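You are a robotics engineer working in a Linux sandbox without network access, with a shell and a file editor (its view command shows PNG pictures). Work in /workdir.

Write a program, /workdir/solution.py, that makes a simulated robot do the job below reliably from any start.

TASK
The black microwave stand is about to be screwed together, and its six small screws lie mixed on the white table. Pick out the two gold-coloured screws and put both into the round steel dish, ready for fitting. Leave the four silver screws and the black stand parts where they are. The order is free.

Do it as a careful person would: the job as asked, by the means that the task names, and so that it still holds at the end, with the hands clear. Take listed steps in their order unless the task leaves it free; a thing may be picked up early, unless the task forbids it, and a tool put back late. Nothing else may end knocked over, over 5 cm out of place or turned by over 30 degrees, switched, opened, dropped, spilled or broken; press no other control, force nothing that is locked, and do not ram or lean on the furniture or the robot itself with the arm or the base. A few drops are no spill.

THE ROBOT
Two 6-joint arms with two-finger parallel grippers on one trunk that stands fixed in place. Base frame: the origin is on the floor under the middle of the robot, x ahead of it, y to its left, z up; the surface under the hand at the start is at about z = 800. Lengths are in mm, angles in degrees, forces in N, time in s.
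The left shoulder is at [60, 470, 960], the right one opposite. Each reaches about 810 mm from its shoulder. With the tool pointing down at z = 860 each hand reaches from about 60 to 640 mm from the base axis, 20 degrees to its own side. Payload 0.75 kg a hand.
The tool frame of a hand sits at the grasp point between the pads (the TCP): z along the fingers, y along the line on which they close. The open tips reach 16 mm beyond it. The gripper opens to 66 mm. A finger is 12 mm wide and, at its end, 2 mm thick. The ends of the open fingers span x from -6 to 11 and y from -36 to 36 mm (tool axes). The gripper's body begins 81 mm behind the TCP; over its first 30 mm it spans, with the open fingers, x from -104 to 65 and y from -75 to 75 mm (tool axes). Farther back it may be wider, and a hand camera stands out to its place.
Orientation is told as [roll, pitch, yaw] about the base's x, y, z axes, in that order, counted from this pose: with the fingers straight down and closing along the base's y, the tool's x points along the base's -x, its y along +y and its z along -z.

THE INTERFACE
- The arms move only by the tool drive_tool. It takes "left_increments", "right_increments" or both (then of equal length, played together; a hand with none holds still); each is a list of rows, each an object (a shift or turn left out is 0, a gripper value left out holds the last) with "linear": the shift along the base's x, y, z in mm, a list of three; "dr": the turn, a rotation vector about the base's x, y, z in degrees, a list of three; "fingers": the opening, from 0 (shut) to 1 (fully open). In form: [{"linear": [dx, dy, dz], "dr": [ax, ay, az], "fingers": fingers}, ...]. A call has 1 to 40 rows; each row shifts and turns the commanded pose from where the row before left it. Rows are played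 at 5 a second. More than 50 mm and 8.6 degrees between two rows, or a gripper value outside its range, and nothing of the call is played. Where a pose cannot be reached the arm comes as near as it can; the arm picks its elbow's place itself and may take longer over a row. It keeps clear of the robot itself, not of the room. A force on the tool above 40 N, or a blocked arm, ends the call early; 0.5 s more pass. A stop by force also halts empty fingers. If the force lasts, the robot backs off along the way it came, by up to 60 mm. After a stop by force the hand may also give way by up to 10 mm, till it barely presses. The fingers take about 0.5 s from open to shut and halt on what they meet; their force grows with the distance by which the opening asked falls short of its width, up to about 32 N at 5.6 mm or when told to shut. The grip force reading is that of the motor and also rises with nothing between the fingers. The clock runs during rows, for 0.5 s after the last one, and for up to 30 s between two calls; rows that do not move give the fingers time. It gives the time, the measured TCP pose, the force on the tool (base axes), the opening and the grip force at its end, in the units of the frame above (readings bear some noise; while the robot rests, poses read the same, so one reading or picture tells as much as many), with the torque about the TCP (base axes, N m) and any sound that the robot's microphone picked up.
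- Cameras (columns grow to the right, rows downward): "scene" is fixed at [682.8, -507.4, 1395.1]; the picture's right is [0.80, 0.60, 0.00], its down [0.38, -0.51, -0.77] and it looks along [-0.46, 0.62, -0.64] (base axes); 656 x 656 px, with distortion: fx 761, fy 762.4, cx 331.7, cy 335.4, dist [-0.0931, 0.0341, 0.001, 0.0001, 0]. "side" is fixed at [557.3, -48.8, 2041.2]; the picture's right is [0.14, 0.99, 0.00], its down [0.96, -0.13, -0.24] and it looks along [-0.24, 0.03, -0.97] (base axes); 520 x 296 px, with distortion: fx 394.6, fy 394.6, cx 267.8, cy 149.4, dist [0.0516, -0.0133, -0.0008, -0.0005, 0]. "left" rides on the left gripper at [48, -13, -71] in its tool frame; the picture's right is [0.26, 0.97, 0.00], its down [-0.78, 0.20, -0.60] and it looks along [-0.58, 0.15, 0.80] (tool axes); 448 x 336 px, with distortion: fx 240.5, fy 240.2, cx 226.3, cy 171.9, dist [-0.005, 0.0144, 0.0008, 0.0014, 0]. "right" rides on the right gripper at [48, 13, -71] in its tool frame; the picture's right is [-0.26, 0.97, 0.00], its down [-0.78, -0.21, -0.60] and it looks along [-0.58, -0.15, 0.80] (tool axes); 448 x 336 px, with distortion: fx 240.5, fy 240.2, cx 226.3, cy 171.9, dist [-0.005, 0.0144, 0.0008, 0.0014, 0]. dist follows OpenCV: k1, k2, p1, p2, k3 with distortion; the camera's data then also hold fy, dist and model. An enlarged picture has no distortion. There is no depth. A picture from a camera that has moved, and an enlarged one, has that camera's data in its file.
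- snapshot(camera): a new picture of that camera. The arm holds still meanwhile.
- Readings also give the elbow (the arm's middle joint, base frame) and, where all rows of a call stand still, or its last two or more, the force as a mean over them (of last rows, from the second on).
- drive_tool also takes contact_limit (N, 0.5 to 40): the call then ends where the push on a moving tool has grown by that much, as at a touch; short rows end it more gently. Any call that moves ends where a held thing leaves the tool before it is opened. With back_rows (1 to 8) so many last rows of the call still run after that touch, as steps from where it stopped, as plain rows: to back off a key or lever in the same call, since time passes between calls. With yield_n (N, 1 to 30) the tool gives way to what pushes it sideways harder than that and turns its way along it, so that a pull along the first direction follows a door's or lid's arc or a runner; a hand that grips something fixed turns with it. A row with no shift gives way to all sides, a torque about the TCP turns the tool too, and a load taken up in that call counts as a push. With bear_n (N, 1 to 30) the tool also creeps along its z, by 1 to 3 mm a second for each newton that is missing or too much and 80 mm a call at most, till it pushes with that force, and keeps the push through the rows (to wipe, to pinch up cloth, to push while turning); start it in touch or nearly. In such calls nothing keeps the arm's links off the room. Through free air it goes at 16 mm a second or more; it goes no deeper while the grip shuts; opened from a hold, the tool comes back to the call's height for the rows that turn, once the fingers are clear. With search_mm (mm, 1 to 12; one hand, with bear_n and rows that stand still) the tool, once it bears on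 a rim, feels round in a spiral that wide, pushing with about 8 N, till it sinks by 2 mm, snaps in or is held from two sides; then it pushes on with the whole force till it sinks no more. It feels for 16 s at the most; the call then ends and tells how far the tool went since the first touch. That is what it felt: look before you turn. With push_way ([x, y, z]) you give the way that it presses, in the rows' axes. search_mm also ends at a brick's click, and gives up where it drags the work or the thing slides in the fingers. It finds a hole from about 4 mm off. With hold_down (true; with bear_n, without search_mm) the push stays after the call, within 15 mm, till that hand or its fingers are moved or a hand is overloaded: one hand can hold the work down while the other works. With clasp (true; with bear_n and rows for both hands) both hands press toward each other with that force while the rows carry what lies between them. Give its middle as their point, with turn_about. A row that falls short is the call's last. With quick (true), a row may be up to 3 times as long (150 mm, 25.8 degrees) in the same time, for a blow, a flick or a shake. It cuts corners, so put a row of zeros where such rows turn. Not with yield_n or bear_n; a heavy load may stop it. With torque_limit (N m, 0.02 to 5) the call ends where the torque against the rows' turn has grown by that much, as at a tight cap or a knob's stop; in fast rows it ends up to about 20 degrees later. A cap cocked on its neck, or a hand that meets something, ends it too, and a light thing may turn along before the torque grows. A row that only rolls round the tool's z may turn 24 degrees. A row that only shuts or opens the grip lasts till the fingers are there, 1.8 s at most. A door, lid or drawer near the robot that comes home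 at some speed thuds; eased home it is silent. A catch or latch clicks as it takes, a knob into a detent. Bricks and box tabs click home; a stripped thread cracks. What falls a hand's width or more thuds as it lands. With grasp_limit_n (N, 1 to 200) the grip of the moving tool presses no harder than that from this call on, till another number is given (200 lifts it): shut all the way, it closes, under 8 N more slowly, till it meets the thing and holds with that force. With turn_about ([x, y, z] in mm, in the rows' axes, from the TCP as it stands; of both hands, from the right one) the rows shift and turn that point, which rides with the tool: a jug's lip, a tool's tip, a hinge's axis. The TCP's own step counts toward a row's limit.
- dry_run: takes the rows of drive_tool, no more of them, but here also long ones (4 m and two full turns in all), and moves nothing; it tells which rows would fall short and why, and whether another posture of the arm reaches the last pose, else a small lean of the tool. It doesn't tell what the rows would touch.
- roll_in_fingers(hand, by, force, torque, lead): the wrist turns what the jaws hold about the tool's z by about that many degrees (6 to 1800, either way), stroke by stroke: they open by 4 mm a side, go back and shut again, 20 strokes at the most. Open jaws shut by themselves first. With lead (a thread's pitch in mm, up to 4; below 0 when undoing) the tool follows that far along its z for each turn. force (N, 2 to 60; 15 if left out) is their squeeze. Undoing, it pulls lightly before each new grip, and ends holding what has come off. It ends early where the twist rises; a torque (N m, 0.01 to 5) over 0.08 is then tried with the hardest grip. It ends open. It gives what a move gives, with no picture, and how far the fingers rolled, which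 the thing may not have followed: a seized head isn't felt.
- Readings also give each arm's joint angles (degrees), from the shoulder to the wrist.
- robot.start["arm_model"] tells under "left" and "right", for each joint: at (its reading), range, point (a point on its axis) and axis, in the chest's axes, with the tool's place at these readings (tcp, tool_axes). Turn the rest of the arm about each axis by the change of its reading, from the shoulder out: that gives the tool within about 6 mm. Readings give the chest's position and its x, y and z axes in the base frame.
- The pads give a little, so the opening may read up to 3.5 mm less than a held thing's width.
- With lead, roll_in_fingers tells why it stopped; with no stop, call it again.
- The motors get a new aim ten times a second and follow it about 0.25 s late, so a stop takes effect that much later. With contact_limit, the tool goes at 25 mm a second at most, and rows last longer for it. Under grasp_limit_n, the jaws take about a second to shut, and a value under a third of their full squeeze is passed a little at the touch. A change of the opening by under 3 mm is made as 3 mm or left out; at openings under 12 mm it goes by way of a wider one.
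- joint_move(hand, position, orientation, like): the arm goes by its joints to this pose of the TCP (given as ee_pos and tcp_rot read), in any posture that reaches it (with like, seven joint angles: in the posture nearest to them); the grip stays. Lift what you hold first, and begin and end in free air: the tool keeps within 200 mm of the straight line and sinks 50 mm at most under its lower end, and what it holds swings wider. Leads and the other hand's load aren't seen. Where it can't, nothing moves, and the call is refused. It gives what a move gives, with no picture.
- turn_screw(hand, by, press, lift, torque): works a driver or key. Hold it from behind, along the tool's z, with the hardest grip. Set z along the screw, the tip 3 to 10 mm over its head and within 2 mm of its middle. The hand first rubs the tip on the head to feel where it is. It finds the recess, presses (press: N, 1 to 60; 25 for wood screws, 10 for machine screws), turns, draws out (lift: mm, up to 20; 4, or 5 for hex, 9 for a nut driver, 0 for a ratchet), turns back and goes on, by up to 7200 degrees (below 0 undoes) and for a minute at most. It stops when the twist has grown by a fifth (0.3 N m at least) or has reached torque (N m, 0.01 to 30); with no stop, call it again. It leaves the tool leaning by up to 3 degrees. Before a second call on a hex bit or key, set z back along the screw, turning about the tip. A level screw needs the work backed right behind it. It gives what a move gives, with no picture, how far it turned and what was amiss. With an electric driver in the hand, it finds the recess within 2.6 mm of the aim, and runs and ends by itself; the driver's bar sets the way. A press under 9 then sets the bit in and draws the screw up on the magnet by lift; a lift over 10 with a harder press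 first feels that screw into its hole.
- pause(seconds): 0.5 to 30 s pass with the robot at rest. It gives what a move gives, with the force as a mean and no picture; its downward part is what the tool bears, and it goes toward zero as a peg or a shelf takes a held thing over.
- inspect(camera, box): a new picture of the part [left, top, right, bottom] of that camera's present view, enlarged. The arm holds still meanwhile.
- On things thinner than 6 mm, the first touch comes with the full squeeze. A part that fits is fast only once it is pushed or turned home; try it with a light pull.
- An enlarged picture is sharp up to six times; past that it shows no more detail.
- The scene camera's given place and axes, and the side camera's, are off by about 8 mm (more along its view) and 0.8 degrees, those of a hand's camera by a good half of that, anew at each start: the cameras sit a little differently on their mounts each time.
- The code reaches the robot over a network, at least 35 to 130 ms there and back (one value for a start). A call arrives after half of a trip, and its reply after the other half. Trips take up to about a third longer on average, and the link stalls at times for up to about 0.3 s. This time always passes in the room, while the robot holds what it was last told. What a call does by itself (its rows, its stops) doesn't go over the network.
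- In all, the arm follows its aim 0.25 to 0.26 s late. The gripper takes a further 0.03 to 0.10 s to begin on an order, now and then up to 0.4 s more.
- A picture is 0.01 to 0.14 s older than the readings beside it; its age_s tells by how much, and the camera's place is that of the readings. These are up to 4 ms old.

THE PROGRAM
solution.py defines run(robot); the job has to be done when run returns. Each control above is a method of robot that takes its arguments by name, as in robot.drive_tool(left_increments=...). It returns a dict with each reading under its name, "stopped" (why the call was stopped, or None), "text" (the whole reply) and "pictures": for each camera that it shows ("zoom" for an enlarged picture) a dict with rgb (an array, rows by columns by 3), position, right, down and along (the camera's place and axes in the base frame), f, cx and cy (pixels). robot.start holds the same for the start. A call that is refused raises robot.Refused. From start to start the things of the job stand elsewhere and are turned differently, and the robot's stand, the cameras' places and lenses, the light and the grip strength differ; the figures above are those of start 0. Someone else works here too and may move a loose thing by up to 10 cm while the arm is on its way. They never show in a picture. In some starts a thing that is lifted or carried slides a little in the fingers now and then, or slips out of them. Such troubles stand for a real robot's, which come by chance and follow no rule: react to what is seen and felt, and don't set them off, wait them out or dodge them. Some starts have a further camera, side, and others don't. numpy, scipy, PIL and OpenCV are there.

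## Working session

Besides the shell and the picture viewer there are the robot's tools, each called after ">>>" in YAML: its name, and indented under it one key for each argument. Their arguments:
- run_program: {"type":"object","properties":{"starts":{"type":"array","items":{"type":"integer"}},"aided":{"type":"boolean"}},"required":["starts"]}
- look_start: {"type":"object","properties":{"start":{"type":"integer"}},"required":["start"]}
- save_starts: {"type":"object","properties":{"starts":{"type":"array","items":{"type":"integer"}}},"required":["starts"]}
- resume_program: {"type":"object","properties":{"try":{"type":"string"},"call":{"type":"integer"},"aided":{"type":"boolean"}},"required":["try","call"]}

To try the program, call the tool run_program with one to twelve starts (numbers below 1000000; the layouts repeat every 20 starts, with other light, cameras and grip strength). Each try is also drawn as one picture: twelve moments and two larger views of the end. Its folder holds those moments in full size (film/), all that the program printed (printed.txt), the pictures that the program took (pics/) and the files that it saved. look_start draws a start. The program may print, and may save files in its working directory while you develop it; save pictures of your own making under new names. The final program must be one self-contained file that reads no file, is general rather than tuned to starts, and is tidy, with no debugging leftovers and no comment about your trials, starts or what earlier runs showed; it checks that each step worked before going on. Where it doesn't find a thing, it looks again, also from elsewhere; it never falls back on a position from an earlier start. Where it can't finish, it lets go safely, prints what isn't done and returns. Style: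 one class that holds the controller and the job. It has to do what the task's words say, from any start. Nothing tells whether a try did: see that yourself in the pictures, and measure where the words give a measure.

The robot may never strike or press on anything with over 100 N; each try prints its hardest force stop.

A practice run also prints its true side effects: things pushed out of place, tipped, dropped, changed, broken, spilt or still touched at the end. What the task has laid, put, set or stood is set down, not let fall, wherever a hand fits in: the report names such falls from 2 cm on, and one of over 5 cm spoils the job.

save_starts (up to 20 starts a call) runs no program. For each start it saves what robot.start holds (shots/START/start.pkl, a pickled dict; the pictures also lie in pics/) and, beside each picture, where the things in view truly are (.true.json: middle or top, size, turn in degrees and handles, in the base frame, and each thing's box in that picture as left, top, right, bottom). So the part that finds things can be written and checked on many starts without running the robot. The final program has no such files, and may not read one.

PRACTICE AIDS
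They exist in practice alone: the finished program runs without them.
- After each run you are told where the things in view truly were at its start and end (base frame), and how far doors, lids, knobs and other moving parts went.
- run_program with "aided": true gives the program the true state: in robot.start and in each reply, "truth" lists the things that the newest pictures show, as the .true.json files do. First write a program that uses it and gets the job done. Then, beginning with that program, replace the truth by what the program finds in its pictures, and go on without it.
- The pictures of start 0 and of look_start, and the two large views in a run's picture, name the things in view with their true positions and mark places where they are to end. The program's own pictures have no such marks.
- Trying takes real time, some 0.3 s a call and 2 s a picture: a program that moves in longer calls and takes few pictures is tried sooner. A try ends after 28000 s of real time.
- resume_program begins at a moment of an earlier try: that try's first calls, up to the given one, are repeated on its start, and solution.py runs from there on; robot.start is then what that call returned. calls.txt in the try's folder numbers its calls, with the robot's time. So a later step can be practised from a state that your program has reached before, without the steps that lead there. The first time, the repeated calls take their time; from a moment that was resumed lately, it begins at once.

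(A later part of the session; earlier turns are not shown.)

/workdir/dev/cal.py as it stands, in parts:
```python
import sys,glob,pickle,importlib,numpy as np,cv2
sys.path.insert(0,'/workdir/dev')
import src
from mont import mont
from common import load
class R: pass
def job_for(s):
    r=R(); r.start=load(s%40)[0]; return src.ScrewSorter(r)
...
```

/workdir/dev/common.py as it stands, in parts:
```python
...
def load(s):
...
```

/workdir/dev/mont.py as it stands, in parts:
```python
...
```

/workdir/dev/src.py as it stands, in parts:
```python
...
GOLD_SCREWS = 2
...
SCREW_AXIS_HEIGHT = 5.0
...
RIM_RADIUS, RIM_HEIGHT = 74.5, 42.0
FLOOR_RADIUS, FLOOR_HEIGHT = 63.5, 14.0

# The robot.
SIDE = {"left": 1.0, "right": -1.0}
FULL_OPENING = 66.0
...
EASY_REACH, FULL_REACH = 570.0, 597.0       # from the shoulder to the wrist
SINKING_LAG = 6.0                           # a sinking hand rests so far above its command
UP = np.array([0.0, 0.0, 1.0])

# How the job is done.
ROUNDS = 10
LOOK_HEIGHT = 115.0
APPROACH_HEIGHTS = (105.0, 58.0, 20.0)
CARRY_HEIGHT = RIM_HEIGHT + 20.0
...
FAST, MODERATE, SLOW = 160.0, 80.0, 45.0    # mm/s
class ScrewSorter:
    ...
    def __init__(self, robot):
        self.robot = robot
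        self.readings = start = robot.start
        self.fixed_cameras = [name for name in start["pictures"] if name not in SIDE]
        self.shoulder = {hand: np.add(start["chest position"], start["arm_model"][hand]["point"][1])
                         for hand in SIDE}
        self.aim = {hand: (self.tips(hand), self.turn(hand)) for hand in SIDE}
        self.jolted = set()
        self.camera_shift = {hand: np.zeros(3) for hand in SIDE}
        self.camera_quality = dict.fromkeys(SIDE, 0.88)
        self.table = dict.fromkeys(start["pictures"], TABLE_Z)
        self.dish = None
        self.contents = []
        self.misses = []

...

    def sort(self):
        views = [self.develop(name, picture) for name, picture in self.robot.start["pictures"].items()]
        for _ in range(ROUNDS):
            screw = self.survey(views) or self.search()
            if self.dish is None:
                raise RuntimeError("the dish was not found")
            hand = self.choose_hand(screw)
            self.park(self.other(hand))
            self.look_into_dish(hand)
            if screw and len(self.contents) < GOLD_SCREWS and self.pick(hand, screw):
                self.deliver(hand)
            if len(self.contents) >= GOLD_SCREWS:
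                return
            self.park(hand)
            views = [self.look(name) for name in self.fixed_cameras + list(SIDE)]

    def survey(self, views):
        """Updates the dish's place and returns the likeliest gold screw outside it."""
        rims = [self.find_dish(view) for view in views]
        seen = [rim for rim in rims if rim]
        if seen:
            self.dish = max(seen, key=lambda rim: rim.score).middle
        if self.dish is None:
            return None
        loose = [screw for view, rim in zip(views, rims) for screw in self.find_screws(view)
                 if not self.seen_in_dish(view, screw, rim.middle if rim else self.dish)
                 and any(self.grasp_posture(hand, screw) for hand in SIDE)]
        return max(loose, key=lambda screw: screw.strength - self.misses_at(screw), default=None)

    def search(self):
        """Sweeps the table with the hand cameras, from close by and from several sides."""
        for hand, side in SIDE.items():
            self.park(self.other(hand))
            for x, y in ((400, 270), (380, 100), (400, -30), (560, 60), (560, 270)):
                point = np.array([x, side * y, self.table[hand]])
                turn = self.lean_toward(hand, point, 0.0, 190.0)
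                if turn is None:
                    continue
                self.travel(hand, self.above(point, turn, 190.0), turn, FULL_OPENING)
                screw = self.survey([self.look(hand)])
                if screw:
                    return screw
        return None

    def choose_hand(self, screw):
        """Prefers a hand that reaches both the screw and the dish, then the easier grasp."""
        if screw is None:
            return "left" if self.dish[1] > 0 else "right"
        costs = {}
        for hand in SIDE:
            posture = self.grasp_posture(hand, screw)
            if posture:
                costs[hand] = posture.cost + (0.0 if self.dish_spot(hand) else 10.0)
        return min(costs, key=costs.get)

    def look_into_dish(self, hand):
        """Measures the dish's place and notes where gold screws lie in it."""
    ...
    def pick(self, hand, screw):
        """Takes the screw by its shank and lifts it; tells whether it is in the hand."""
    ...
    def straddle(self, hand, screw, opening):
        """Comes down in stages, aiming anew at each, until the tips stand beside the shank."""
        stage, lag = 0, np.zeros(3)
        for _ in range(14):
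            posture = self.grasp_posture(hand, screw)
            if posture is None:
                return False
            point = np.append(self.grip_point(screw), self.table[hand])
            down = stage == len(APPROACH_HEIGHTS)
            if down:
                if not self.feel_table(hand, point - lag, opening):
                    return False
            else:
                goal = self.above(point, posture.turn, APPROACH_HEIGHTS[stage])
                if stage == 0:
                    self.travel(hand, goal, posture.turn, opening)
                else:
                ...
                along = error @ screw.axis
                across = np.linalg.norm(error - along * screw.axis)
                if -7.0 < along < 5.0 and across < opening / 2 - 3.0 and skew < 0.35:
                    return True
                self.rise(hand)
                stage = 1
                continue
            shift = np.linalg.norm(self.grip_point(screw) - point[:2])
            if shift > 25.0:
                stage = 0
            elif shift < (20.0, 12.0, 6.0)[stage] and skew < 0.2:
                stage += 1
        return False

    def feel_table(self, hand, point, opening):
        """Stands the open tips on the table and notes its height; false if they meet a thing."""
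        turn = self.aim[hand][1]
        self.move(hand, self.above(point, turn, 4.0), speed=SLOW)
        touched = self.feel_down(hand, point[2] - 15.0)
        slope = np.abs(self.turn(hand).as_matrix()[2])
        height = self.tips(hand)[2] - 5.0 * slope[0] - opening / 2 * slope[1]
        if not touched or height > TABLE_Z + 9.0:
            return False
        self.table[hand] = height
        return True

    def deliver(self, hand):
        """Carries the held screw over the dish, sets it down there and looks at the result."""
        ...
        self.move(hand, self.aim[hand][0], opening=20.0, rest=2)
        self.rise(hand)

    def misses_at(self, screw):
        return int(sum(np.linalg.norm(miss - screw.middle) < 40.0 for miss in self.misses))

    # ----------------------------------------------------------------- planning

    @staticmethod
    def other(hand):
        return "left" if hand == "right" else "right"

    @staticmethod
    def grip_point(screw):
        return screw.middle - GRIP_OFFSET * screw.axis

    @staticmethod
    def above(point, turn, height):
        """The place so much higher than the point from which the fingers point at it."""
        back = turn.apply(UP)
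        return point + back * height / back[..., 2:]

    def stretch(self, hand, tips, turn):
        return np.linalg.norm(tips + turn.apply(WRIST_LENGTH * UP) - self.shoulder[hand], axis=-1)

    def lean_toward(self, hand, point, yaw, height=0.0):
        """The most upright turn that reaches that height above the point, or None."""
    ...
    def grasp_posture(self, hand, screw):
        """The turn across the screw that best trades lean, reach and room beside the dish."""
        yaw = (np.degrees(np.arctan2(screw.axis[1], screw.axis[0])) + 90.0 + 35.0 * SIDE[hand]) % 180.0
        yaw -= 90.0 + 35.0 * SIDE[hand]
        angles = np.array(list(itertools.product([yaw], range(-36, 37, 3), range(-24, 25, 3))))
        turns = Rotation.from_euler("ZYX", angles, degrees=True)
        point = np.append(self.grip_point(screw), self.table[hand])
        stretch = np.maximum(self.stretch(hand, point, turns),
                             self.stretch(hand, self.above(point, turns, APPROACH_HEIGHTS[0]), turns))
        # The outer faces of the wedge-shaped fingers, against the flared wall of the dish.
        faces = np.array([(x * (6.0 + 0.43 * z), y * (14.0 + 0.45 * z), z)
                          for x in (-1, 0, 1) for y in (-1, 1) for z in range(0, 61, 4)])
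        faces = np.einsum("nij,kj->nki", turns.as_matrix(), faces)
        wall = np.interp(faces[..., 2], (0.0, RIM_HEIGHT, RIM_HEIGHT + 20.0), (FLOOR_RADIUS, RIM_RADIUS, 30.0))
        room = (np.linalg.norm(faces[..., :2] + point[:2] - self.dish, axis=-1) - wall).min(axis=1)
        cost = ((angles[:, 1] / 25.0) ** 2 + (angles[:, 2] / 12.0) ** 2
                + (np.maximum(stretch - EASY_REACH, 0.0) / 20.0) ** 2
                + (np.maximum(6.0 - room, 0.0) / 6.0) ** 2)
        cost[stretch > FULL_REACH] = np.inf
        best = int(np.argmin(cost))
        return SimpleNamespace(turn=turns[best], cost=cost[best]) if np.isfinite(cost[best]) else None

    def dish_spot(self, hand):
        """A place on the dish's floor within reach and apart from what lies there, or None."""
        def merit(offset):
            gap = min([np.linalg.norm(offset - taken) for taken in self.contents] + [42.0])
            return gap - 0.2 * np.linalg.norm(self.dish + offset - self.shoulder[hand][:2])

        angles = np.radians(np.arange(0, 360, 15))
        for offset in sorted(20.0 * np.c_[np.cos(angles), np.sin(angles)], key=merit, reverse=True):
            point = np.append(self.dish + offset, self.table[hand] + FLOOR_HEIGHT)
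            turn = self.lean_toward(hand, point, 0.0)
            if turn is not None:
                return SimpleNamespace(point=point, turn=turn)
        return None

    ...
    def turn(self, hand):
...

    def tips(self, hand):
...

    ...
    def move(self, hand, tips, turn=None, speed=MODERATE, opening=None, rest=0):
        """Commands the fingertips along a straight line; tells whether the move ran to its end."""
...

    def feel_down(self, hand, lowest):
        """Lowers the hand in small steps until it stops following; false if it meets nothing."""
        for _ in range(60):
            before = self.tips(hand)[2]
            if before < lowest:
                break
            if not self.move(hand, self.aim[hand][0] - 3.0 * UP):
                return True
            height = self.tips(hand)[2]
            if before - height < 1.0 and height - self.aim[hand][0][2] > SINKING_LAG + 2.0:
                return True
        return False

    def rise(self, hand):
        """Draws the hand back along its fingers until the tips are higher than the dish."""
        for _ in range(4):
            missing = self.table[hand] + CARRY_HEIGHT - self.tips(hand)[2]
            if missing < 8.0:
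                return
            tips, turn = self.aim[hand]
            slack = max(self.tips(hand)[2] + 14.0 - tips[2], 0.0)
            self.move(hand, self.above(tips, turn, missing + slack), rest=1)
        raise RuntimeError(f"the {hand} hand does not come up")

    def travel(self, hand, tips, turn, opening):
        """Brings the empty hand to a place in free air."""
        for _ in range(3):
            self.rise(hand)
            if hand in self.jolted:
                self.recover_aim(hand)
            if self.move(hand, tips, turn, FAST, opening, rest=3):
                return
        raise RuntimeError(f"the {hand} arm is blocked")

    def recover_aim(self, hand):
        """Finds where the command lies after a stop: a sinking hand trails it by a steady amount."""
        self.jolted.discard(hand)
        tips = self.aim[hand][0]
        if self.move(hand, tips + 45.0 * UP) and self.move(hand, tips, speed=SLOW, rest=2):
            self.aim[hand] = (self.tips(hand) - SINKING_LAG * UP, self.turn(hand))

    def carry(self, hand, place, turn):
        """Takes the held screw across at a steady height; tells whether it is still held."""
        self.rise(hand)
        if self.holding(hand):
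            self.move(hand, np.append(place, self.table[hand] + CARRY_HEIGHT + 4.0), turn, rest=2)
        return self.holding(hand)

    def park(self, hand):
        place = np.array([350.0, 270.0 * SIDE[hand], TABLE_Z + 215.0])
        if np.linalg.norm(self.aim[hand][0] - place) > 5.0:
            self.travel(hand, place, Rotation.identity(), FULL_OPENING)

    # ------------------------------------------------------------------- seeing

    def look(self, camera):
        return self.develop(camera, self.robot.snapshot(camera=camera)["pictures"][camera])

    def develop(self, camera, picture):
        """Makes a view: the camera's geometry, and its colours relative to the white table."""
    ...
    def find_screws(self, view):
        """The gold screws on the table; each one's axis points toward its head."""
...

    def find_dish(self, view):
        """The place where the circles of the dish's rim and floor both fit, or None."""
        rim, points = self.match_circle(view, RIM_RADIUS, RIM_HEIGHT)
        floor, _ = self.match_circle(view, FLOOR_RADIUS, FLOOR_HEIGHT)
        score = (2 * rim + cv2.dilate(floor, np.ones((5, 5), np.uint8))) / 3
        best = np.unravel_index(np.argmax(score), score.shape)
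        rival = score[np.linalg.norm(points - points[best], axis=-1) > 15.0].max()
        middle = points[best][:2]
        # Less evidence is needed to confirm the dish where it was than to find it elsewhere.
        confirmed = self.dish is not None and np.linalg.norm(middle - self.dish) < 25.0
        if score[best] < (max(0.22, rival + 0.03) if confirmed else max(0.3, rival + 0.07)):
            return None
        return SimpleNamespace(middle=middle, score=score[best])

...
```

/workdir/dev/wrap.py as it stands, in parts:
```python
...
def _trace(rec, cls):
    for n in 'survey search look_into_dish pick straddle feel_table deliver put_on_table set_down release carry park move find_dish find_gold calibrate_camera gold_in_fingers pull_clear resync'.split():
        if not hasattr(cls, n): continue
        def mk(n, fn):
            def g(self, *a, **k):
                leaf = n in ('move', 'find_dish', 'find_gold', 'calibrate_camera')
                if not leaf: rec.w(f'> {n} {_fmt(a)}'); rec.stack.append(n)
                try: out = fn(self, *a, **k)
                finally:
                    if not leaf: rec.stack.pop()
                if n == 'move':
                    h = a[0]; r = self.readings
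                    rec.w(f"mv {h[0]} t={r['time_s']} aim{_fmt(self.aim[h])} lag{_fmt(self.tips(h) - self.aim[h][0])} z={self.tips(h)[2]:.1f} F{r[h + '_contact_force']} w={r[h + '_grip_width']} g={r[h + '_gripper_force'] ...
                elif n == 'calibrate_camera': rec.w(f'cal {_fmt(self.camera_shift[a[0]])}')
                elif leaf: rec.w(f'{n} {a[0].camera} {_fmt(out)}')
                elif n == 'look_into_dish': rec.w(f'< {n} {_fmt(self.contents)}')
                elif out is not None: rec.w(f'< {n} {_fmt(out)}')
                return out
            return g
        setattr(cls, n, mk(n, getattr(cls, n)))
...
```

```bash
cd /workdir && python3 - <<'E'
s=open('dev/src.py').read()
def rep(a,b,n=1):
    global s
    assert s.count(a)==n,(a,s.count(a)); s=s.replace(a,b)
def between(a,b,new):
    global s
    i=s.index(a); j=s.index(b,i); s=s[:i]+new+s[j:]
rep('''SINKING_LAG = 6.0                           # a sinking hand rests so far above its command
''','''TOUCH_FORCE = 8.5                           # N; more than the friction of a freely sinking arm
''')
rep('''UP = np.array([0.0, 0.0, 1.0])
''','''UP = np.array([0.0, 0.0, 1.0])
# Points on the wedge-shaped fingers and on the gripper's body, from the tips, in hand axes.
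FINGER_POINTS = [(x * (6.0 + 0.43 * z), y * (14.0 + 0.45 * z), z)
                 for x in (-1, 0, 1) for y in (-1, 1) for z in range(0, 81, 4)]
BODY_POINTS = list(itertools.product((-65.0, 20.0, 104.0), (-75.0, 0.0, 75.0), (95.0,)))
''')
rep("FLOOR_RADIUS, FLOOR_HEIGHT = 63.5, 14.0\n","FLOOR_RADIUS, FLOOR_HEIGHT = 63.5, 14.0\nPARTS_HEIGHT = 25.0             # the parts of the stand lie lower than this\n")
rep("        self.dish = None\n","        self.dish = None\n        self.dish_nudged = False\n")
between("    def sort(self):","    def search(self):",'''    def sort(self):
        views = [self.develop(name, picture) for name, picture in self.robot.start["pictures"].items()]
        vain_searches = 0
        for _ in range(ROUNDS):
            screw = self.survey(views)
            if len(self.contents) >= GOLD_SCREWS and (screw is None or self.doubt(screw) > 0.0):
                return
            screw = screw or self.search()
            vain_searches += screw is None
            if self.dish is None:
                raise RuntimeError("the dish was not found")
            hand = self.choose_hand(screw)
            self.park(self.other(hand))
            self.look_into_dish(hand)
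            if screw and self.pick(hand, screw):
                self.deliver(hand)
            if vain_searches == 2:
                return
            self.park(hand)
            views = [self.look(name) for name in self.fixed_cameras + list(SIDE)]

    def survey(self, views):
        """Updates the dish's place and returns the likeliest gold screw outside it."""
        rims = [self.find_dish(view) for view in views]
        seen = [rim for rim in rims if rim]
        if seen:
            self.dish = max(seen, key=lambda rim: rim.score).middle
        if self.dish is None:
            return None
        loose = [screw for view, rim in zip(views, rims) for screw in self.find_screws(view)
                 if not self.seen_in_dish(view, screw, rim.middle if rim else self.dish)
                 and self.choose_hand(screw)]
        return max(loose, key=lambda screw: screw.strength - self.doubt(screw), default=None)

    def doubt(self, screw):
        """Grows where a sighting may be of a screw in the dish, or where a grasp has failed."""
        nearness = RIM_RADIUS + 20.0 - np.linalg.norm(screw.middle - self.dish)
        return max(nearness, 0.0) / 50.0 + self.misses_at(screw)

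''')
rep("        return min(costs, key=costs.get)\n","        return min(costs, key=costs.get, default=None)\n")
rep('''            point = np.append(self.grip_point(screw), self.table[hand])
            down = stage''','''            if stage == 1 and posture.room < 0.0 and self.nudge_dish(hand, screw):
                stage = 0
                continue
            point = np.append(self.grip_point(screw), self.table[hand])
            down = stage''')
rep('''            if shift > 25.0:
''','''            if shift > 50.0 and self.choose_hand(screw) != hand:
                return False
            if shift > 25.0:
''')
rep('''    def feel_table(self''','''    def nudge_dish(self, hand, screw):
        """Slides the dish, once only and by under 35 mm, away from a screw that lies against it."""
        away = (self.dish - screw.middle) / np.linalg.norm(self.dish - screw.middle)
        begin, end = (np.append(self.dish + reach * away, self.table[hand] + RIM_HEIGHT - 14.0)
                      for reach in (40.0, 95.0))
        turns = [self.lean_toward(hand, point, 0.0) for point in (begin, end)]
        if self.dish_nudged or any(turn is None for turn in turns):
            return False
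        self.dish_nudged = True
        self.travel(hand, begin + 50.0 * UP, max(turns, key=Rotation.magnitude), 0.0)
        if self.move(hand, begin, speed=SLOW) and self.move(hand, end, speed=SLOW):
            self.move(hand, (begin + end) / 2)
        self.look_into_dish(hand)
        return True

    def feel_table(self''')
between("        # The outer faces of the wedge","    def dish_spot",'''        outline = np.einsum("nij,kj->nki", turns.as_matrix(), FINGER_POINTS + BODY_POINTS)
        heights = outline[..., 2]
        wall = np.interp(heights, (0.0, RIM_HEIGHT), (FLOOR_RADIUS, RIM_RADIUS))
        beside = np.linalg.norm(outline[..., :2] + point[:2] - self.dish, axis=-1) - wall
        room = np.maximum(beside, heights - RIM_HEIGHT).min(axis=1)
        cost = ((angles[:, 1] / 25.0) ** 2 + (angles[:, 2] / 12.0) ** 2
                + (np.maximum(stretch - EASY_REACH, 0.0) / 20.0) ** 2
                + (np.maximum(8.0 - room, 0.0) / 4.0) ** 2)
        cost[(stretch > FULL_REACH) | (heights[:, len(FINGER_POINTS):].min(axis=1) < PARTS_HEIGHT)] = np.inf
        best = int(np.argmin(cost))
        if np.isinf(cost[best]):
            return None
        return SimpleNamespace(turn=turns[best], cost=cost[best], room=room[best])

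''')
between("    def feel_down","    def rise",'''    def feel_down(self, hand, lowest):
        """Lowers the hand in small steps until it bears on something; false if it meets nothing."""
        stalls = 0
        while stalls < 5:
            before = self.tips(hand)[2]
            if before < lowest:
                return False
            if not self.move(hand, self.aim[hand][0] - 3.0 * UP):
                break
            stalls = stalls + 1 if before - self.tips(hand)[2] < 1.2 else 0
            if stalls and self.readings[f"{hand}_contact_force"][2] > TOUCH_FORCE:
                break
        return True

''')
rep('''            if hand in self.jolted:
                self.recover_aim(hand)
''','')
between("    def recover_aim","    def carry","")
rep('''            self.travel(hand, place, Rotation.identity(), FULL_OPENING)
''','''            self.travel(hand, place, Rotation.identity(), FULL_OPENING)
        if hand in self.jolted:
            # Up here the hand rests close to its command, so the readings tell where that lies.
            self.jolted.discard(hand)
            self.aim[hand] = (self.tips(hand) + 2.0 * UP, self.turn(hand))
''')
between("    @staticmethod\n    def seen_in_dish","    def find_dish",'''    @staticmethod
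    def seen_in_dish(view, screw, dish):
        """Whether the screw lies well within the dish's outline, or is seen through its mouth."""
        part = (RIM_HEIGHT - SCREW_AXIS_HEIGHT) / (view.position[2] - view.table - SCREW_AXIS_HEIGHT)
        crossing = screw.middle + part * (view.position[:2] - screw.middle)
        through_mouth = np.linalg.norm(crossing - dish) < RIM_RADIUS - 2.0
        return np.linalg.norm(screw.middle - dish) < (RIM_RADIUS if through_mouth else FLOOR_RADIUS - 5.0)

''')
open('dev/src.py','w').write(s)
E
sed -i 's/pull_clear resync/nudge_dish/' dev/wrap.py
cat > dev/post.py <<'E'
from cal import *
from src import *
for k in range(20):
    d,th=load(k); j=job_for(k); j.dish=np.array([t['centre'][:2] for t in th if 'dish' in t['name']][0])
    L=[t for t in th if t['name']=='screw' and abs(t['yaw']+116)<3][0]['centre'][:2]; o=[]
    for m,ax in ((np.array(L)-[25,319],[1,0]),(np.array(L),[-.9,.44])):
        sc=SimpleNamespace(middle=m,axis=np.array(ax)); h=j.choose_hand(sc); p=j.grasp_posture(h,sc); o.append(f"{h} {p.turn.as_euler('ZYX',degrees=True).round()} room {p.room:.0f}")
    print(k,o)
E
cd dev; python3 post.py
```

```text
0 ['right [0. 0. 0.] room 18', 'left [-26.   0.   0.] room 65']
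1 ['right [0. 0. 0.] room 22', 'left [-26.  -3.   0.] room 54']
2 ['right [0. 0. 0.] room 26', 'left [-26.   0.   0.] room 56']
3 ['right [0. 0. 0.] room 9', 'left [-26.   0.   0.] room 53']
4 ['right [-0.  3.  9.] room 7', 'left [-26.   0.   0.] room 70']
5 ['right [0. 0. 0.] room 16', 'left [-26.   0.   0.] room 53']
6 ['right [0. 0. 0.] room 13', 'left [-26.   0.   0.] room 53']
7 ['right [0. 0. 0.] room 27', 'left [-26.   0.   0.] room 57']
8 ['right [0. 0. 0.] room 10', 'left [-26.   0.   0.] room 66']
9 ['right [0. 0. 3.] room 8', 'left [-26.   0.   0.] room 57']
10 ['right [0. 0. 0.] room 23', 'left [-26.   0.   0.] room 53']
11 ['right [ 0. -6.  0.] room 18', 'left [-26.   0.   0.] room 57']
12 ['right [0. 0. 0.] room 18', 'left [-26.   0.   0.] room 53']
13 ['right [0. 0. 0.] room 42', 'left [-26.   0.   0.] room 53']
14 ['right [0. 0. 0.] room 38', 'left [-26.   0.   0.] room 53']
15 ['right [0. 0. 0.] room 31', 'left [-26.   0.   0.] room 56']
16 ['right [0. 0. 0.] room 41', 'left [-26.   0.   0.] room 38']
17 ['right [0. 0. 0.] room 22', 'left [-26.   0.   0.] room 53']
18 ['right [0. 0. 0.] room 27', 'left [-26.   0.   0.] room 53']
19 ['right [0. 0. 0.] room 38', 'left [-26.  -6.   0.] room 49']
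```

```bash
cd /workdir && cat > dev/plan.py <<'E'
def _blind(job, rec):
    real=type(job).find_screws
    type(job).find_screws=lambda self,view: real(self,view) if {'search','straddle'}&set(rec.stack) else []
_PLAN={1:[(_move_screw,'left',(530,80),-75)],4:[(_move_dish,'right',(18,-42))],3:[(_move_dish,'right',(0,-56))],8:[(_move_dish,'right',(28,-60))],
16:[(_move_dish,'left',(30,85))],19:[(_move_dish,'left',(55,95))],6:[(_move_dish,'right',(35,-50)),(_drop,'carry',0.55)],9:[(_drop,'carry',0.4)],
12:[(_drop,'carry',0.65)],13:[(_blind,)],17:[(_move_screw,'right',(490,-260),0),(_move_dish,'right',(50,-85))],18:[(_drop,'carry',0.55,2)]}
E
cat dev/src.py dev/wrap.py dev/stage.py dev/plan.py > solution.py; python3 -c "import solution"
```

```text
(no output)
```

>>> run_program:
  starts: [21,24,23,28,36,39,26,29,32,33,37,38]
  aided: true

```text
start 21: the program ran to its end; ended at 133 s after 118 calls; force stops 0; side effects: none; picture: runs/009_start21/film.png
truly, at the start (base frame, mm): screw middle [490.0, -150.0, 805.0], turned 90.0 degrees; steel parts dish middle [432.0, -15.0, 821.0], turned -92.0 degrees; screw middle [515.0, 169.0, 805.0], turned -116.0 degrees; screw middle [410.0, 130.0, 805.0], turned 90.0 degrees; screw middle [430.0, 230.0, 805.0], turned 90.0 degrees
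truly, at the end (base frame, mm): screw middle [425.0, -33.0, 819.0], turned 93.0 degrees; steel parts dish middle [431.0, -12.0, 821.0], turned -92.0 degrees; screw middle [419.0, 9.0, 819.0], turned -90.0 degrees; screw middle [430.0, 230.0, 805.0], turned 90.0 degrees; screw middle [420.0, -210.0, 805.0], turned 90.0 degrees; screw middle [410.0, 130.0, 805.0], turned 90.0 degrees; screw middle [550.0, -230.0, 805.0], turned 90.0 degrees; steel tray middle [594.0, 565.0, 811.0], turned 90.0 degrees
[('_move_screw', 'left', (530, 80), -75)]
in dish 2 misses 0 pics 33 stops []

start 24: the program ran to its end; ended at 108 s after 92 calls; force stops 0; side effects: none; picture: runs/009_start24/film.png
truly, at the start (base frame, mm): screw middle [440.0, -150.0, 805.0], turned 90.0 degrees; steel parts dish middle [403.0, -44.0, 821.0], turned -7.0 degrees; screw middle [465.0, 169.0, 805.0], turned -116.0 degrees; screw middle [370.0, -210.0, 805.0], turned 90.0 degrees; screw middle [500.0, -230.0, 805.0], turned 90.0 degrees; screw middle [360.0, 130.0, 805.0], turned 90.0 degrees; screw middle [380.0, 230.0, 805.0], turned 90.0 degrees
truly, at the end (base frame, mm): screw middle [389.0, -84.0, 819.0], turned 95.0 degrees; steel parts dish middle [402.0, -68.0, 821.0], turned -16.0 degrees; screw middle [407.0, -42.0, 819.0], turned 67.0 degrees; screw middle [380.0, 230.0, 805.0], turned 90.0 degrees; screw middle [370.0, -210.0, 805.0], turned 90.0 degrees; screw middle [360.0, 130.0, 805.0], turned 90.0 degrees; screw middle [500.0, -230.0, 805.0], turned 90.0 degrees; steel tray middle [544.0, 565.0, 811.0], turned 90.0 degrees; spoilt card middle [670.0, -450.0, 801.0], its own corners [[694.0, -520.0, 800.0], [720.0, -396.0, 800.0], [646.0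, -380.0, 800.0], [620.0, -504.0, 801.0]], 100% lying open
[('_move_dish', 'right', (18, -42))]
in dish 2 misses 0 pics 28 stops []

start 23: the program ran to its end; ended at 109 s after 93 calls; force stops 0; side effects: none; picture: runs/009_start23/film.png
truly, at the start (base frame, mm): screw middle [440.0, -99.0, 805.0], turned 90.0 degrees; steel parts dish middle [439.0, 19.0, 821.0], turned -10.0 degrees; screw middle [465.0, 219.0, 805.0], turned -116.0 degrees; screw middle [360.0, 181.0, 805.0], turned 90.0 degrees; screw middle [370.0, -159.0, 805.0], turned 90.0 degrees; screw middle [379.0, 281.0, 805.0], turned 90.0 degrees; screw middle [500.0, -179.0, 805.0], turned 90.0 degrees
truly, at the end (base frame, mm): screw middle [428.0, -23.0, 819.0], turned 93.0 degrees; steel parts dish middle [438.0, -3.0, 821.0], turned 3.0 degrees; screw middle [436.0, 21.0, 819.0], turned -85.0 degrees; screw middle [379.0, 281.0, 805.0], turned 90.0 degrees; screw middle [360.0, 181.0, 805.0], turned 90.0 degrees; screw middle [370.0, -159.0, 805.0], turned 90.0 degrees; screw middle [500.0, -179.0, 805.0], turned 90.0 degrees; spoilt card middle [670.0, -400.0, 801.0], its own corners [[694.0, -470.0, 800.0], [720.0, -346.0, 800.0], [646.0, -330.0, 800.0], [620.0, -454.0, 801.0]], 100% lying open
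[('_move_dish', 'right', (0, -56))]
in dish 2 misses 0 pics 28 stops []

start 28: the program ran to its end; ended at 115 s after 96 calls; force stops 0; side effects: none; picture: runs/009_start28/film.png
truly, at the start (base frame, mm): screw middle [440.0, -150.0, 805.0], turned 90.0 degrees; steel parts dish middle [385.0, -31.0, 821.0], turned -68.0 degrees; screw middle [465.0, 169.0, 805.0], turned -116.0 degrees; screw middle [370.0, -210.0, 805.0], turned 90.0 degrees; screw middle [500.0, -230.0, 805.0], turned 90.0 degrees; screw middle [360.0, 130.0, 805.0], turned 90.0 degrees; screw middle [380.0, 230.0, 805.0], turned 90.0 degrees
truly, at the end (base frame, mm): screw middle [387.0, -77.0, 819.0], turned 92.0 degrees; steel parts dish middle [393.0, -59.0, 821.0], turned -73.0 degrees; screw middle [381.0, -37.0, 819.0], turned -95.0 degrees; screw middle [380.0, 230.0, 805.0], turned 90.0 degrees; screw middle [370.0, -210.0, 805.0], turned 90.0 degrees; screw middle [360.0, 130.0, 805.0], turned 90.0 degrees; screw middle [500.0, -230.0, 805.0], turned 90.0 degrees; steel tray middle [544.0, 565.0, 811.0], turned 90.0 degrees; spoilt card middle [670.0, -450.0, 801.0], its own corners [[694.0, -520.0, 800.0], [720.0, -396.0, 800.0], [646.0, -380.0, 800.0], [620.0, -504.0, 801.0]], 100% lying open
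[('_move_dish', 'right', (28, -60))]
in dish 2 misses 0 pics 28 stops []

start 36: the program ran to its end; ended at 96 s after 86 calls; force stops 0; side effects: dish was pushed out of place; picture: runs/009_start36/film.png
truly, at the start (base frame, mm): screw middle [440.0, -100.0, 805.0], turned 90.0 degrees; steel parts dish middle [418.0, 64.0, 821.0], turned 174.0 degrees; screw middle [465.0, 219.0, 805.0], turned -116.0 degrees; screw middle [370.0, -160.0, 805.0], turned 90.0 degrees; screw middle [500.0, -180.0, 805.0], turned 90.0 degrees; screw middle [360.0, 180.0, 805.0], turned 90.0 degrees; screw middle [380.0, 280.0, 805.0], turned 90.0 degrees
truly, at the end (base frame, mm): screw middle [431.0, 104.0, 819.0], turned 100.0 degrees; steel parts dish middle [437.0, 122.0, 821.0], turned 178.0 degrees; screw middle [438.0, 140.0, 819.0], turned 126.0 degrees; screw middle [380.0, 280.0, 805.0], turned 90.0 degrees; screw middle [360.0, 180.0, 805.0], turned 90.0 degrees; screw middle [370.0, -160.0, 805.0], turned 90.0 degrees; screw middle [500.0, -180.0, 805.0], turned 90.0 degrees; spoilt card middle [670.0, -400.0, 801.0], its own corners [[694.0, -470.0, 800.0], [720.0, -346.0, 800.0], [646.0, -330.0, 800.0], [620.0, -454.0, 801.0]], 100% lying open
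[('_move_dish', 'left', (30, 85))]
in dish 2 misses 0 pics 27 stops []

start 39: the program ran to its end; ended at 113 s after 98 calls; force stops 0; side effects: dish was pushed out of place; picture: runs/009_start39/film.png
truly, at the start (base frame, mm): screw middle [490.0, -200.0, 805.0], turned 90.0 degrees; steel parts dish middle [426.0, -41.0, 821.0], turned 77.0 degrees; screw middle [515.0, 119.0, 805.0], turned -116.0 degrees; screw middle [410.0, 80.0, 805.0], turned 90.0 degrees; screw middle [420.0, -260.0, 805.0], turned 90.0 degrees; screw middle [430.0, 180.0, 805.0], turned 90.0 degrees; screw middle [550.0, -280.0, 805.0], turned 90.0 degrees
truly, at the end (base frame, mm): screw middle [457.0, 20.0, 819.0], turned 96.0 degrees; steel parts dish middle [470.0, 34.0, 821.0], turned 85.0 degrees; screw middle [474.0, 60.0, 819.0], turned -92.0 degrees; screw middle [420.0, -260.0, 805.0], turned 90.0 degrees; screw middle [430.0, 180.0, 805.0], turned 90.0 degrees; screw middle [410.0, 80.0, 805.0], turned 90.0 degrees; screw middle [550.0, -280.0, 805.0], turned 90.0 degrees; steel tray middle [594.0, 515.0, 811.0], turned 90.0 degrees
[('_move_dish', 'left', (55, 95))]
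in dish 2 misses 0 pics 28 stops []

start 26: the program ran to its end; ended at 151 s after 139 calls; force stops 0; side effects: none; picture: runs/009_start26/film.png
truly, at the start (base frame, mm): screw middle [440.0, -199.0, 805.0], turned 90.0 degrees; steel parts dish middle [424.0, -76.0, 821.0], turned -155.0 degrees; screw middle [465.0, 119.0, 805.0], turned -116.0 degrees; screw middle [360.0, 81.0, 805.0], turned 90.0 degrees; screw middle [380.0, 181.0, 805.0], turned 90.0 degrees; screw middle [370.0, -259.0, 805.0], turned 90.0 degrees; screw middle [500.0, -279.0, 805.0], turned 90.0 degrees
truly, at the end (base frame, mm): screw middle [432.0, -117.0, 819.0], turned 94.0 degrees; steel parts dish middle [449.0, -96.0, 821.0], turned -150.0 degrees; screw middle [453.0, -69.0, 819.0], turned -116.0 degrees; screw middle [370.0, -259.0, 805.0], turned 90.0 degrees; screw middle [380.0, 181.0, 805.0], turned 90.0 degrees; screw middle [500.0, -279.0, 805.0], turned 90.0 degrees; screw middle [360.0, 81.0, 805.0], turned 90.0 degrees; steel tray middle [544.0, 515.0, 811.0], turned 90.0 degrees
[('_move_dish', 'right', (35, -50)), ('_drop', 'carry', 0.55)]
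in dish 2 misses 0 pics 47 stops []

start 29: the program ran to its end; ended at 147 s after 133 calls; force stops 0; side effects: none; picture: runs/009_start29/film.png
truly, at the start (base frame, mm): screw middle [440.0, -200.0, 805.0], turned 90.0 degrees; steel parts dish middle [415.0, -85.0, 821.0], turned 174.0 degrees; screw middle [465.0, 119.0, 805.0], turned -116.0 degrees; screw middle [360.0, 80.0, 805.0], turned 90.0 degrees; screw middle [380.0, 180.0, 805.0], turned 90.0 degrees; screw middle [370.0, -260.0, 805.0], turned 90.0 degrees; screw middle [500.0, -280.0, 805.0], turned 90.0 degrees; leg frame middle [740.0, 24.0, 809.0], turned 90.0 degrees
truly, at the end (base frame, mm): screw middle [396.0, -100.0, 819.0], turned 90.0 degrees; steel parts dish middle [414.0, -81.0, 821.0], turned 172.0 degrees; screw middle [414.0, -62.0, 819.0], turned -108.0 degrees; screw middle [370.0, -260.0, 805.0], turned 90.0 degrees; screw middle [380.0, 180.0, 805.0], turned 90.0 degrees; screw middle [500.0, -280.0, 805.0], turned 90.0 degrees; screw middle [360.0, 80.0, 805.0], turned 90.0 degrees; steel tray middle [544.0, 515.0, 811.0], turned 90.0 degrees
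[('_drop', 'carry', 0.4)]
in dish 2 misses 0 pics 48 stops []

start 32: the program ran to its end; ended at 136 s after 130 calls; force stops 0; side effects: none; picture: runs/009_start32/film.png
truly, at the start (base frame, mm): screw middle [440.0, -150.0, 805.0], turned 90.0 degrees; steel parts dish middle [433.0, -18.0, 821.0], turned -93.0 degrees; screw middle [465.0, 169.0, 805.0], turned -116.0 degrees; screw middle [370.0, -210.0, 805.0], turned 90.0 degrees; screw middle [500.0, -230.0, 805.0], turned 90.0 degrees; screw middle [360.0, 130.0, 805.0], turned 90.0 degrees; screw middle [380.0, 230.0, 805.0], turned 90.0 degrees
truly, at the end (base frame, mm): screw middle [435.0, -41.0, 819.0], turned 85.0 degrees; steel parts dish middle [432.0, -16.0, 821.0], turned -94.0 degrees; screw middle [415.0, 2.0, 819.0], turned -87.0 degrees; screw middle [370.0, -210.0, 805.0], turned 90.0 degrees; screw middle [380.0, 230.0, 805.0], turned 90.0 degrees; screw middle [360.0, 130.0, 805.0], turned 90.0 degrees; screw middle [500.0, -230.0, 805.0], turned 90.0 degrees; steel tray middle [544.0, 565.0, 811.0], turned 90.0 degrees; spoilt card middle [670.0, -450.0, 801.0], its own corners [[694.0, -520.0, 800.0], [720.0, -396.0, 800.0], [646.0, -380.0, 800.0], [620.0, -504.0, 801.0]], 100% lying open
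[('_drop', 'carry', 0.65)]
in dish 2 misses 0 pics 46 stops []

start 33: the program ran to its end; ended at 95 s after 89 calls; force stops 0; side effects: none; picture: runs/009_start33/film.png
truly, at the start (base frame, mm): screw middle [440.0, -150.0, 805.0], turned 90.0 degrees; steel parts dish middle [378.0, 15.0, 821.0], turned 17.0 degrees; screw middle [465.0, 169.0, 805.0], turned -116.0 degrees; screw middle [370.0, -210.0, 805.0], turned 90.0 degrees; screw middle [360.0, 130.0, 805.0], turned 90.0 degrees; screw middle [380.0, 230.0, 805.0], turned 90.0 degrees; screw middle [500.0, -230.0, 805.0], turned 90.0 degrees
truly, at the end (base frame, mm): screw middle [374.0, -5.0, 819.0], turned 80.0 degrees; steel parts dish middle [378.0, 15.0, 821.0], turned 17.0 degrees; screw middle [362.0, 40.0, 819.0], turned -87.0 degrees; screw middle [380.0, 230.0, 805.0], turned 90.0 degrees; screw middle [370.0, -210.0, 805.0], turned 90.0 degrees; screw middle [360.0, 130.0, 805.0], turned 90.0 degrees; screw middle [500.0, -230.0, 805.0], turned 90.0 degrees; steel tray middle [544.0, 565.0, 811.0], turned 90.0 degrees; spoilt card middle [670.0, -450.0, 801.0], its own corners [[694.0, -520.0, 800.0], [720.0, -396.0, 800.0], [646.0, -380.0, 800.0], [620.0, -504.0, 801.0]], 100% lying open
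[('_blind',)]
in dish 2 misses 0 pics 29 stops []

start 37: the program ran to its end; ended at 137 s after 119 calls; force stops 0; side effects: dish was pushed out of place; picture: runs/009_start37/film.png
truly, at the start (base frame, mm): screw middle [440.0, -200.0, 805.0], turned 90.0 degrees; steel parts dish middle [422.0, -62.0, 821.0], turned -35.0 degrees; screw middle [465.0, 119.0, 805.0], turned -116.0 degrees; screw middle [360.0, 80.0, 805.0], turned 90.0 degrees; screw middle [370.0, -260.0, 805.0], turned 90.0 degrees; screw middle [380.0, 180.0, 805.0], turned 90.0 degrees; screw middle [500.0, -280.0, 805.0], turned 90.0 degrees
truly, at the end (base frame, mm): screw middle [442.0, -114.0, 819.0], turned -58.0 degrees; steel parts dish middle [461.0, -118.0, 821.0], turned -35.0 degrees; screw middle [461.0, -93.0, 819.0], turned 56.0 degrees; screw middle [370.0, -260.0, 805.0], turned 90.0 degrees; screw middle [380.0, 180.0, 805.0], turned 90.0 degrees; screw middle [500.0, -278.0, 805.0], turned 93.0 degrees; screw middle [360.0, 80.0, 805.0], turned 90.0 degrees; steel tray middle [544.0, 515.0, 811.0], turned 90.0 degrees
[('_move_screw', 'right', (490, -260), 0), ('_move_dish', 'right', (50, -85))]
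in dish 2 misses 0 pics 32 stops []

start 38: the program ran to its end; ended at 212 s after 194 calls; force stops 0; side effects: none; picture: runs/009_start38/film.png
truly, at the start (base frame, mm): screw middle [440.0, -150.0, 805.0], turned 90.0 degrees; steel parts dish middle [405.0, -4.0, 821.0], turned -117.0 degrees; screw middle [465.0, 169.0, 805.0], turned -116.0 degrees; screw middle [360.0, 130.0, 805.0], turned 90.0 degrees; screw middle [370.0, -210.0, 805.0], turned 90.0 degrees; screw middle [380.0, 230.0, 805.0], turned 90.0 degrees; screw middle [500.0, -230.0, 805.0], turned 90.0 degrees
truly, at the end (base frame, mm): screw middle [410.0, -11.0, 819.0], turned -75.0 degrees; steel parts dish middle [415.0, 16.0, 821.0], turned -109.0 degrees; screw middle [391.0, 44.0, 819.0], turned -101.0 degrees; screw middle [370.0, -210.0, 805.0], turned 90.0 degrees; screw middle [380.0, 230.0, 805.0], turned 90.0 degrees; screw middle [360.0, 130.0, 805.0], turned 90.0 degrees; screw middle [500.0, -230.0, 805.0], turned 90.0 degrees; steel tray middle [544.0, 565.0, 811.0], turned 90.0 degrees; spoilt card middle [670.0, -450.0, 801.0], its own corners [[694.0, -520.0, 800.0], [720.0, -396.0, 800.0], [646.0, -380.0, 800.0], [620.0, -504.0, 801.0]], 100% lying open
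[('_drop', 'carry', 0.55, 2)]
in dish 2 misses 1 pics 72 stops []
```

```bash
cd /workdir && cat > dev/moves.py <<'E'
import glob,pickle,sys
for f in sorted(glob.glob('/workdir/runs/'+sys.argv[1]+'/log.pkl')):
    last=None;o=[]
    for i,(tag,c,p,r,t) in enumerate(pickle.load(open(f,'rb'))):
        d=[x['centre'] for x in t if 'dish' in x['name']]
        if d and (not last or max(abs(a-b) for a,b in zip(d[0],last))>2):
            if last: o.append(f"#{i} {'/'.join(x[:5] for x in tag.split('/'))}-{c[0]} {d[0][0]-last[0]:.0f},{d[0][1]-last[1]:.0f},{d[0][2]-last[2]:.0f}")
            last=d[0]
    tr=open(f.replace('log.pkl','trace.txt')).read()
    print(f.split('/')[3],{k:tr.count('> '+k) for k in ('nudge_dish','put_on_table','search') if '> '+k in tr},o)
E
python3 dev/moves.py '009*'; python3 dev/tr.py 009_start38 0-72 | grep -E "feel_table|< pick|< straddle|< survey|nudge" | cut -c1-150
```

```text
009_start21 {'search': 1} ['#28 deliv/look_-l -1,3,0']
009_start23 {'nudge_dish': 1} ['#1 look_-r -6,-43,0', '#4 pick/strad/nudge/look_-r 5,20,0']
009_start24 {'nudge_dish': 2} ['#1 look_-r 17,-42,0', '#4 pick/strad/nudge/look_-r -18,17,0']
009_start26 {} ['#1 look_-r 27,-33,0', '#42 deliv/look_-l -2,13,0']
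009_start28 {'nudge_dish': 1} ['#1 look_-r 22,-47,0', '#4 pick/strad/nudge/look_-r -13,18,0']
009_start29 {} ['#43 deliv/look_-l -1,4,0']
009_start32 {} []
009_start33 {'search': 2} []
009_start36 {} ['#1 look_-r 33,80,0', '#9 deliv/look_-r -14,-22,0']
009_start37 {} ['#6 look_-r 47,-73,0', '#27 deliv/look_-l -8,17,0']
009_start38 {'nudge_dish': 1} ['#60 pick/strad/nudge/look_-r 10,21,0']
009_start39 {'nudge_dish': 1} ['#1 look_-r 52,84,0', '#9 deliv/look_-r 0,-3,0', '#16 pick/strad/nudge/look_-l -7,-6,0']
< survey {[464.8,165.3] axis=[-0.86,0.51] length=33 width=12 area=220 strength=0.19}
  > feel_table [left,[469.3,163.5,800.0],24.00]
  < feel_table True
 < straddle True
< pick True
< survey {[466.4,76.1] axis=[-1.0,-0.04] length=35 width=14 area=261 strength=0.21}
  > feel_table [left,[471.1,74.8,800.5],24.00]
  < feel_table True
 < straddle True
< pick True
< survey {[463.0,134.6] axis=[0.78,0.62] length=28 width=6 area=166 strength=0.21}
  > feel_table [left,[464.2,134.2,801.9],24.00]
  < feel_table True
 < straddle True
< pick True
< survey {[423.0,-151.0] axis=[0.99,-0.12] length=33 width=13 area=243 strength=0.19}
  > feel_table [right,[438.9,-149.5,800.0],24.00]
  < feel_table True
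 < straddle True
< pick True
< survey {[403.9,-104.7] axis=[1.0,0.07] length=36 width=9 area=234 strength=0.24}
  > feel_table [right,[402.9,-104.3,800.4],24.00]
  < feel_table True
 < straddle True
< pick True
< survey {[402.7,-71.9] axis=[1.0,-0.08] length=32 width=8 area=127 strength=0.09}
 < straddle False
< pick False
< survey {[402.7,-71.8] axis=[0.99,-0.12] length=32 width=8 area=136 strength=0.09}
  > nudge_dish [right,{[395.4,-70.7] axis=[1.0,0.01] length=39 width=16 area=328 strength=0.22}]
  < nudge_dish True
  > feel_table [right,[399.5,-70.8,801.3],18.00]
  < feel_table True
 < straddle True
< pick True
```

```bash
cd /workdir && python3 - <<'E'
s=open('dev/src.py').read()
a='''            slack = max(self.tips(hand)[2] + 14.0 - tips[2], 0.0)
            self.move(hand, self.above(tips, turn, missing + slack), rest=1)
'''
b='''            # The joints' slack is taken up straight upward, or a leaning hand would drag its tips.
            taut = tips + max(self.tips(hand)[2] + 18.0 - tips[2], 0.0) * UP
            if self.move(hand, taut):
                self.move(hand, self.above(taut, turn, missing - 2.0), rest=1)
'''
assert a in s; s=s.replace(a,b); open('dev/src.py','w').write(s)
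E
cat > dev/plan.py <<'E'
def _relay(job, rec, hand):
    real=type(job).dish_spot
    type(job).dish_spot=lambda self,h: None if h==hand else real(self,h)
def _one_only(job, rec):
    real=type(job).find_screws
    type(job).find_screws=lambda self,view: [s for s in real(self,view) if s.middle[1]<90]
def _tilt(job, rec, deg):
    real=type(job).grasp_posture
    def g(self,hand,screw):
        p=real(self,hand,screw)
        if p: p.turn=p.turn*Rotation.from_euler('y',deg,degrees=True)
        return p
    type(job).grasp_posture=g
_PLAN={16:[(_move_dish,'left',(30,85))],6:[(_move_dish,'right',(35,-50))],17:[(_move_screw,'right',(440,-270),0),(_move_dish,'right',(35,-105))],
13:[(_relay,'right')],2:[(_relay,'left')],14:[(_one_only,)],5:[(_tilt,-33)],4:[(_drop,'pick',0.5)]}
E
cat dev/src.py dev/wrap.py dev/stage.py dev/plan.py > solution.py; python3 -c "import solution"
```

```text
(no output)
```

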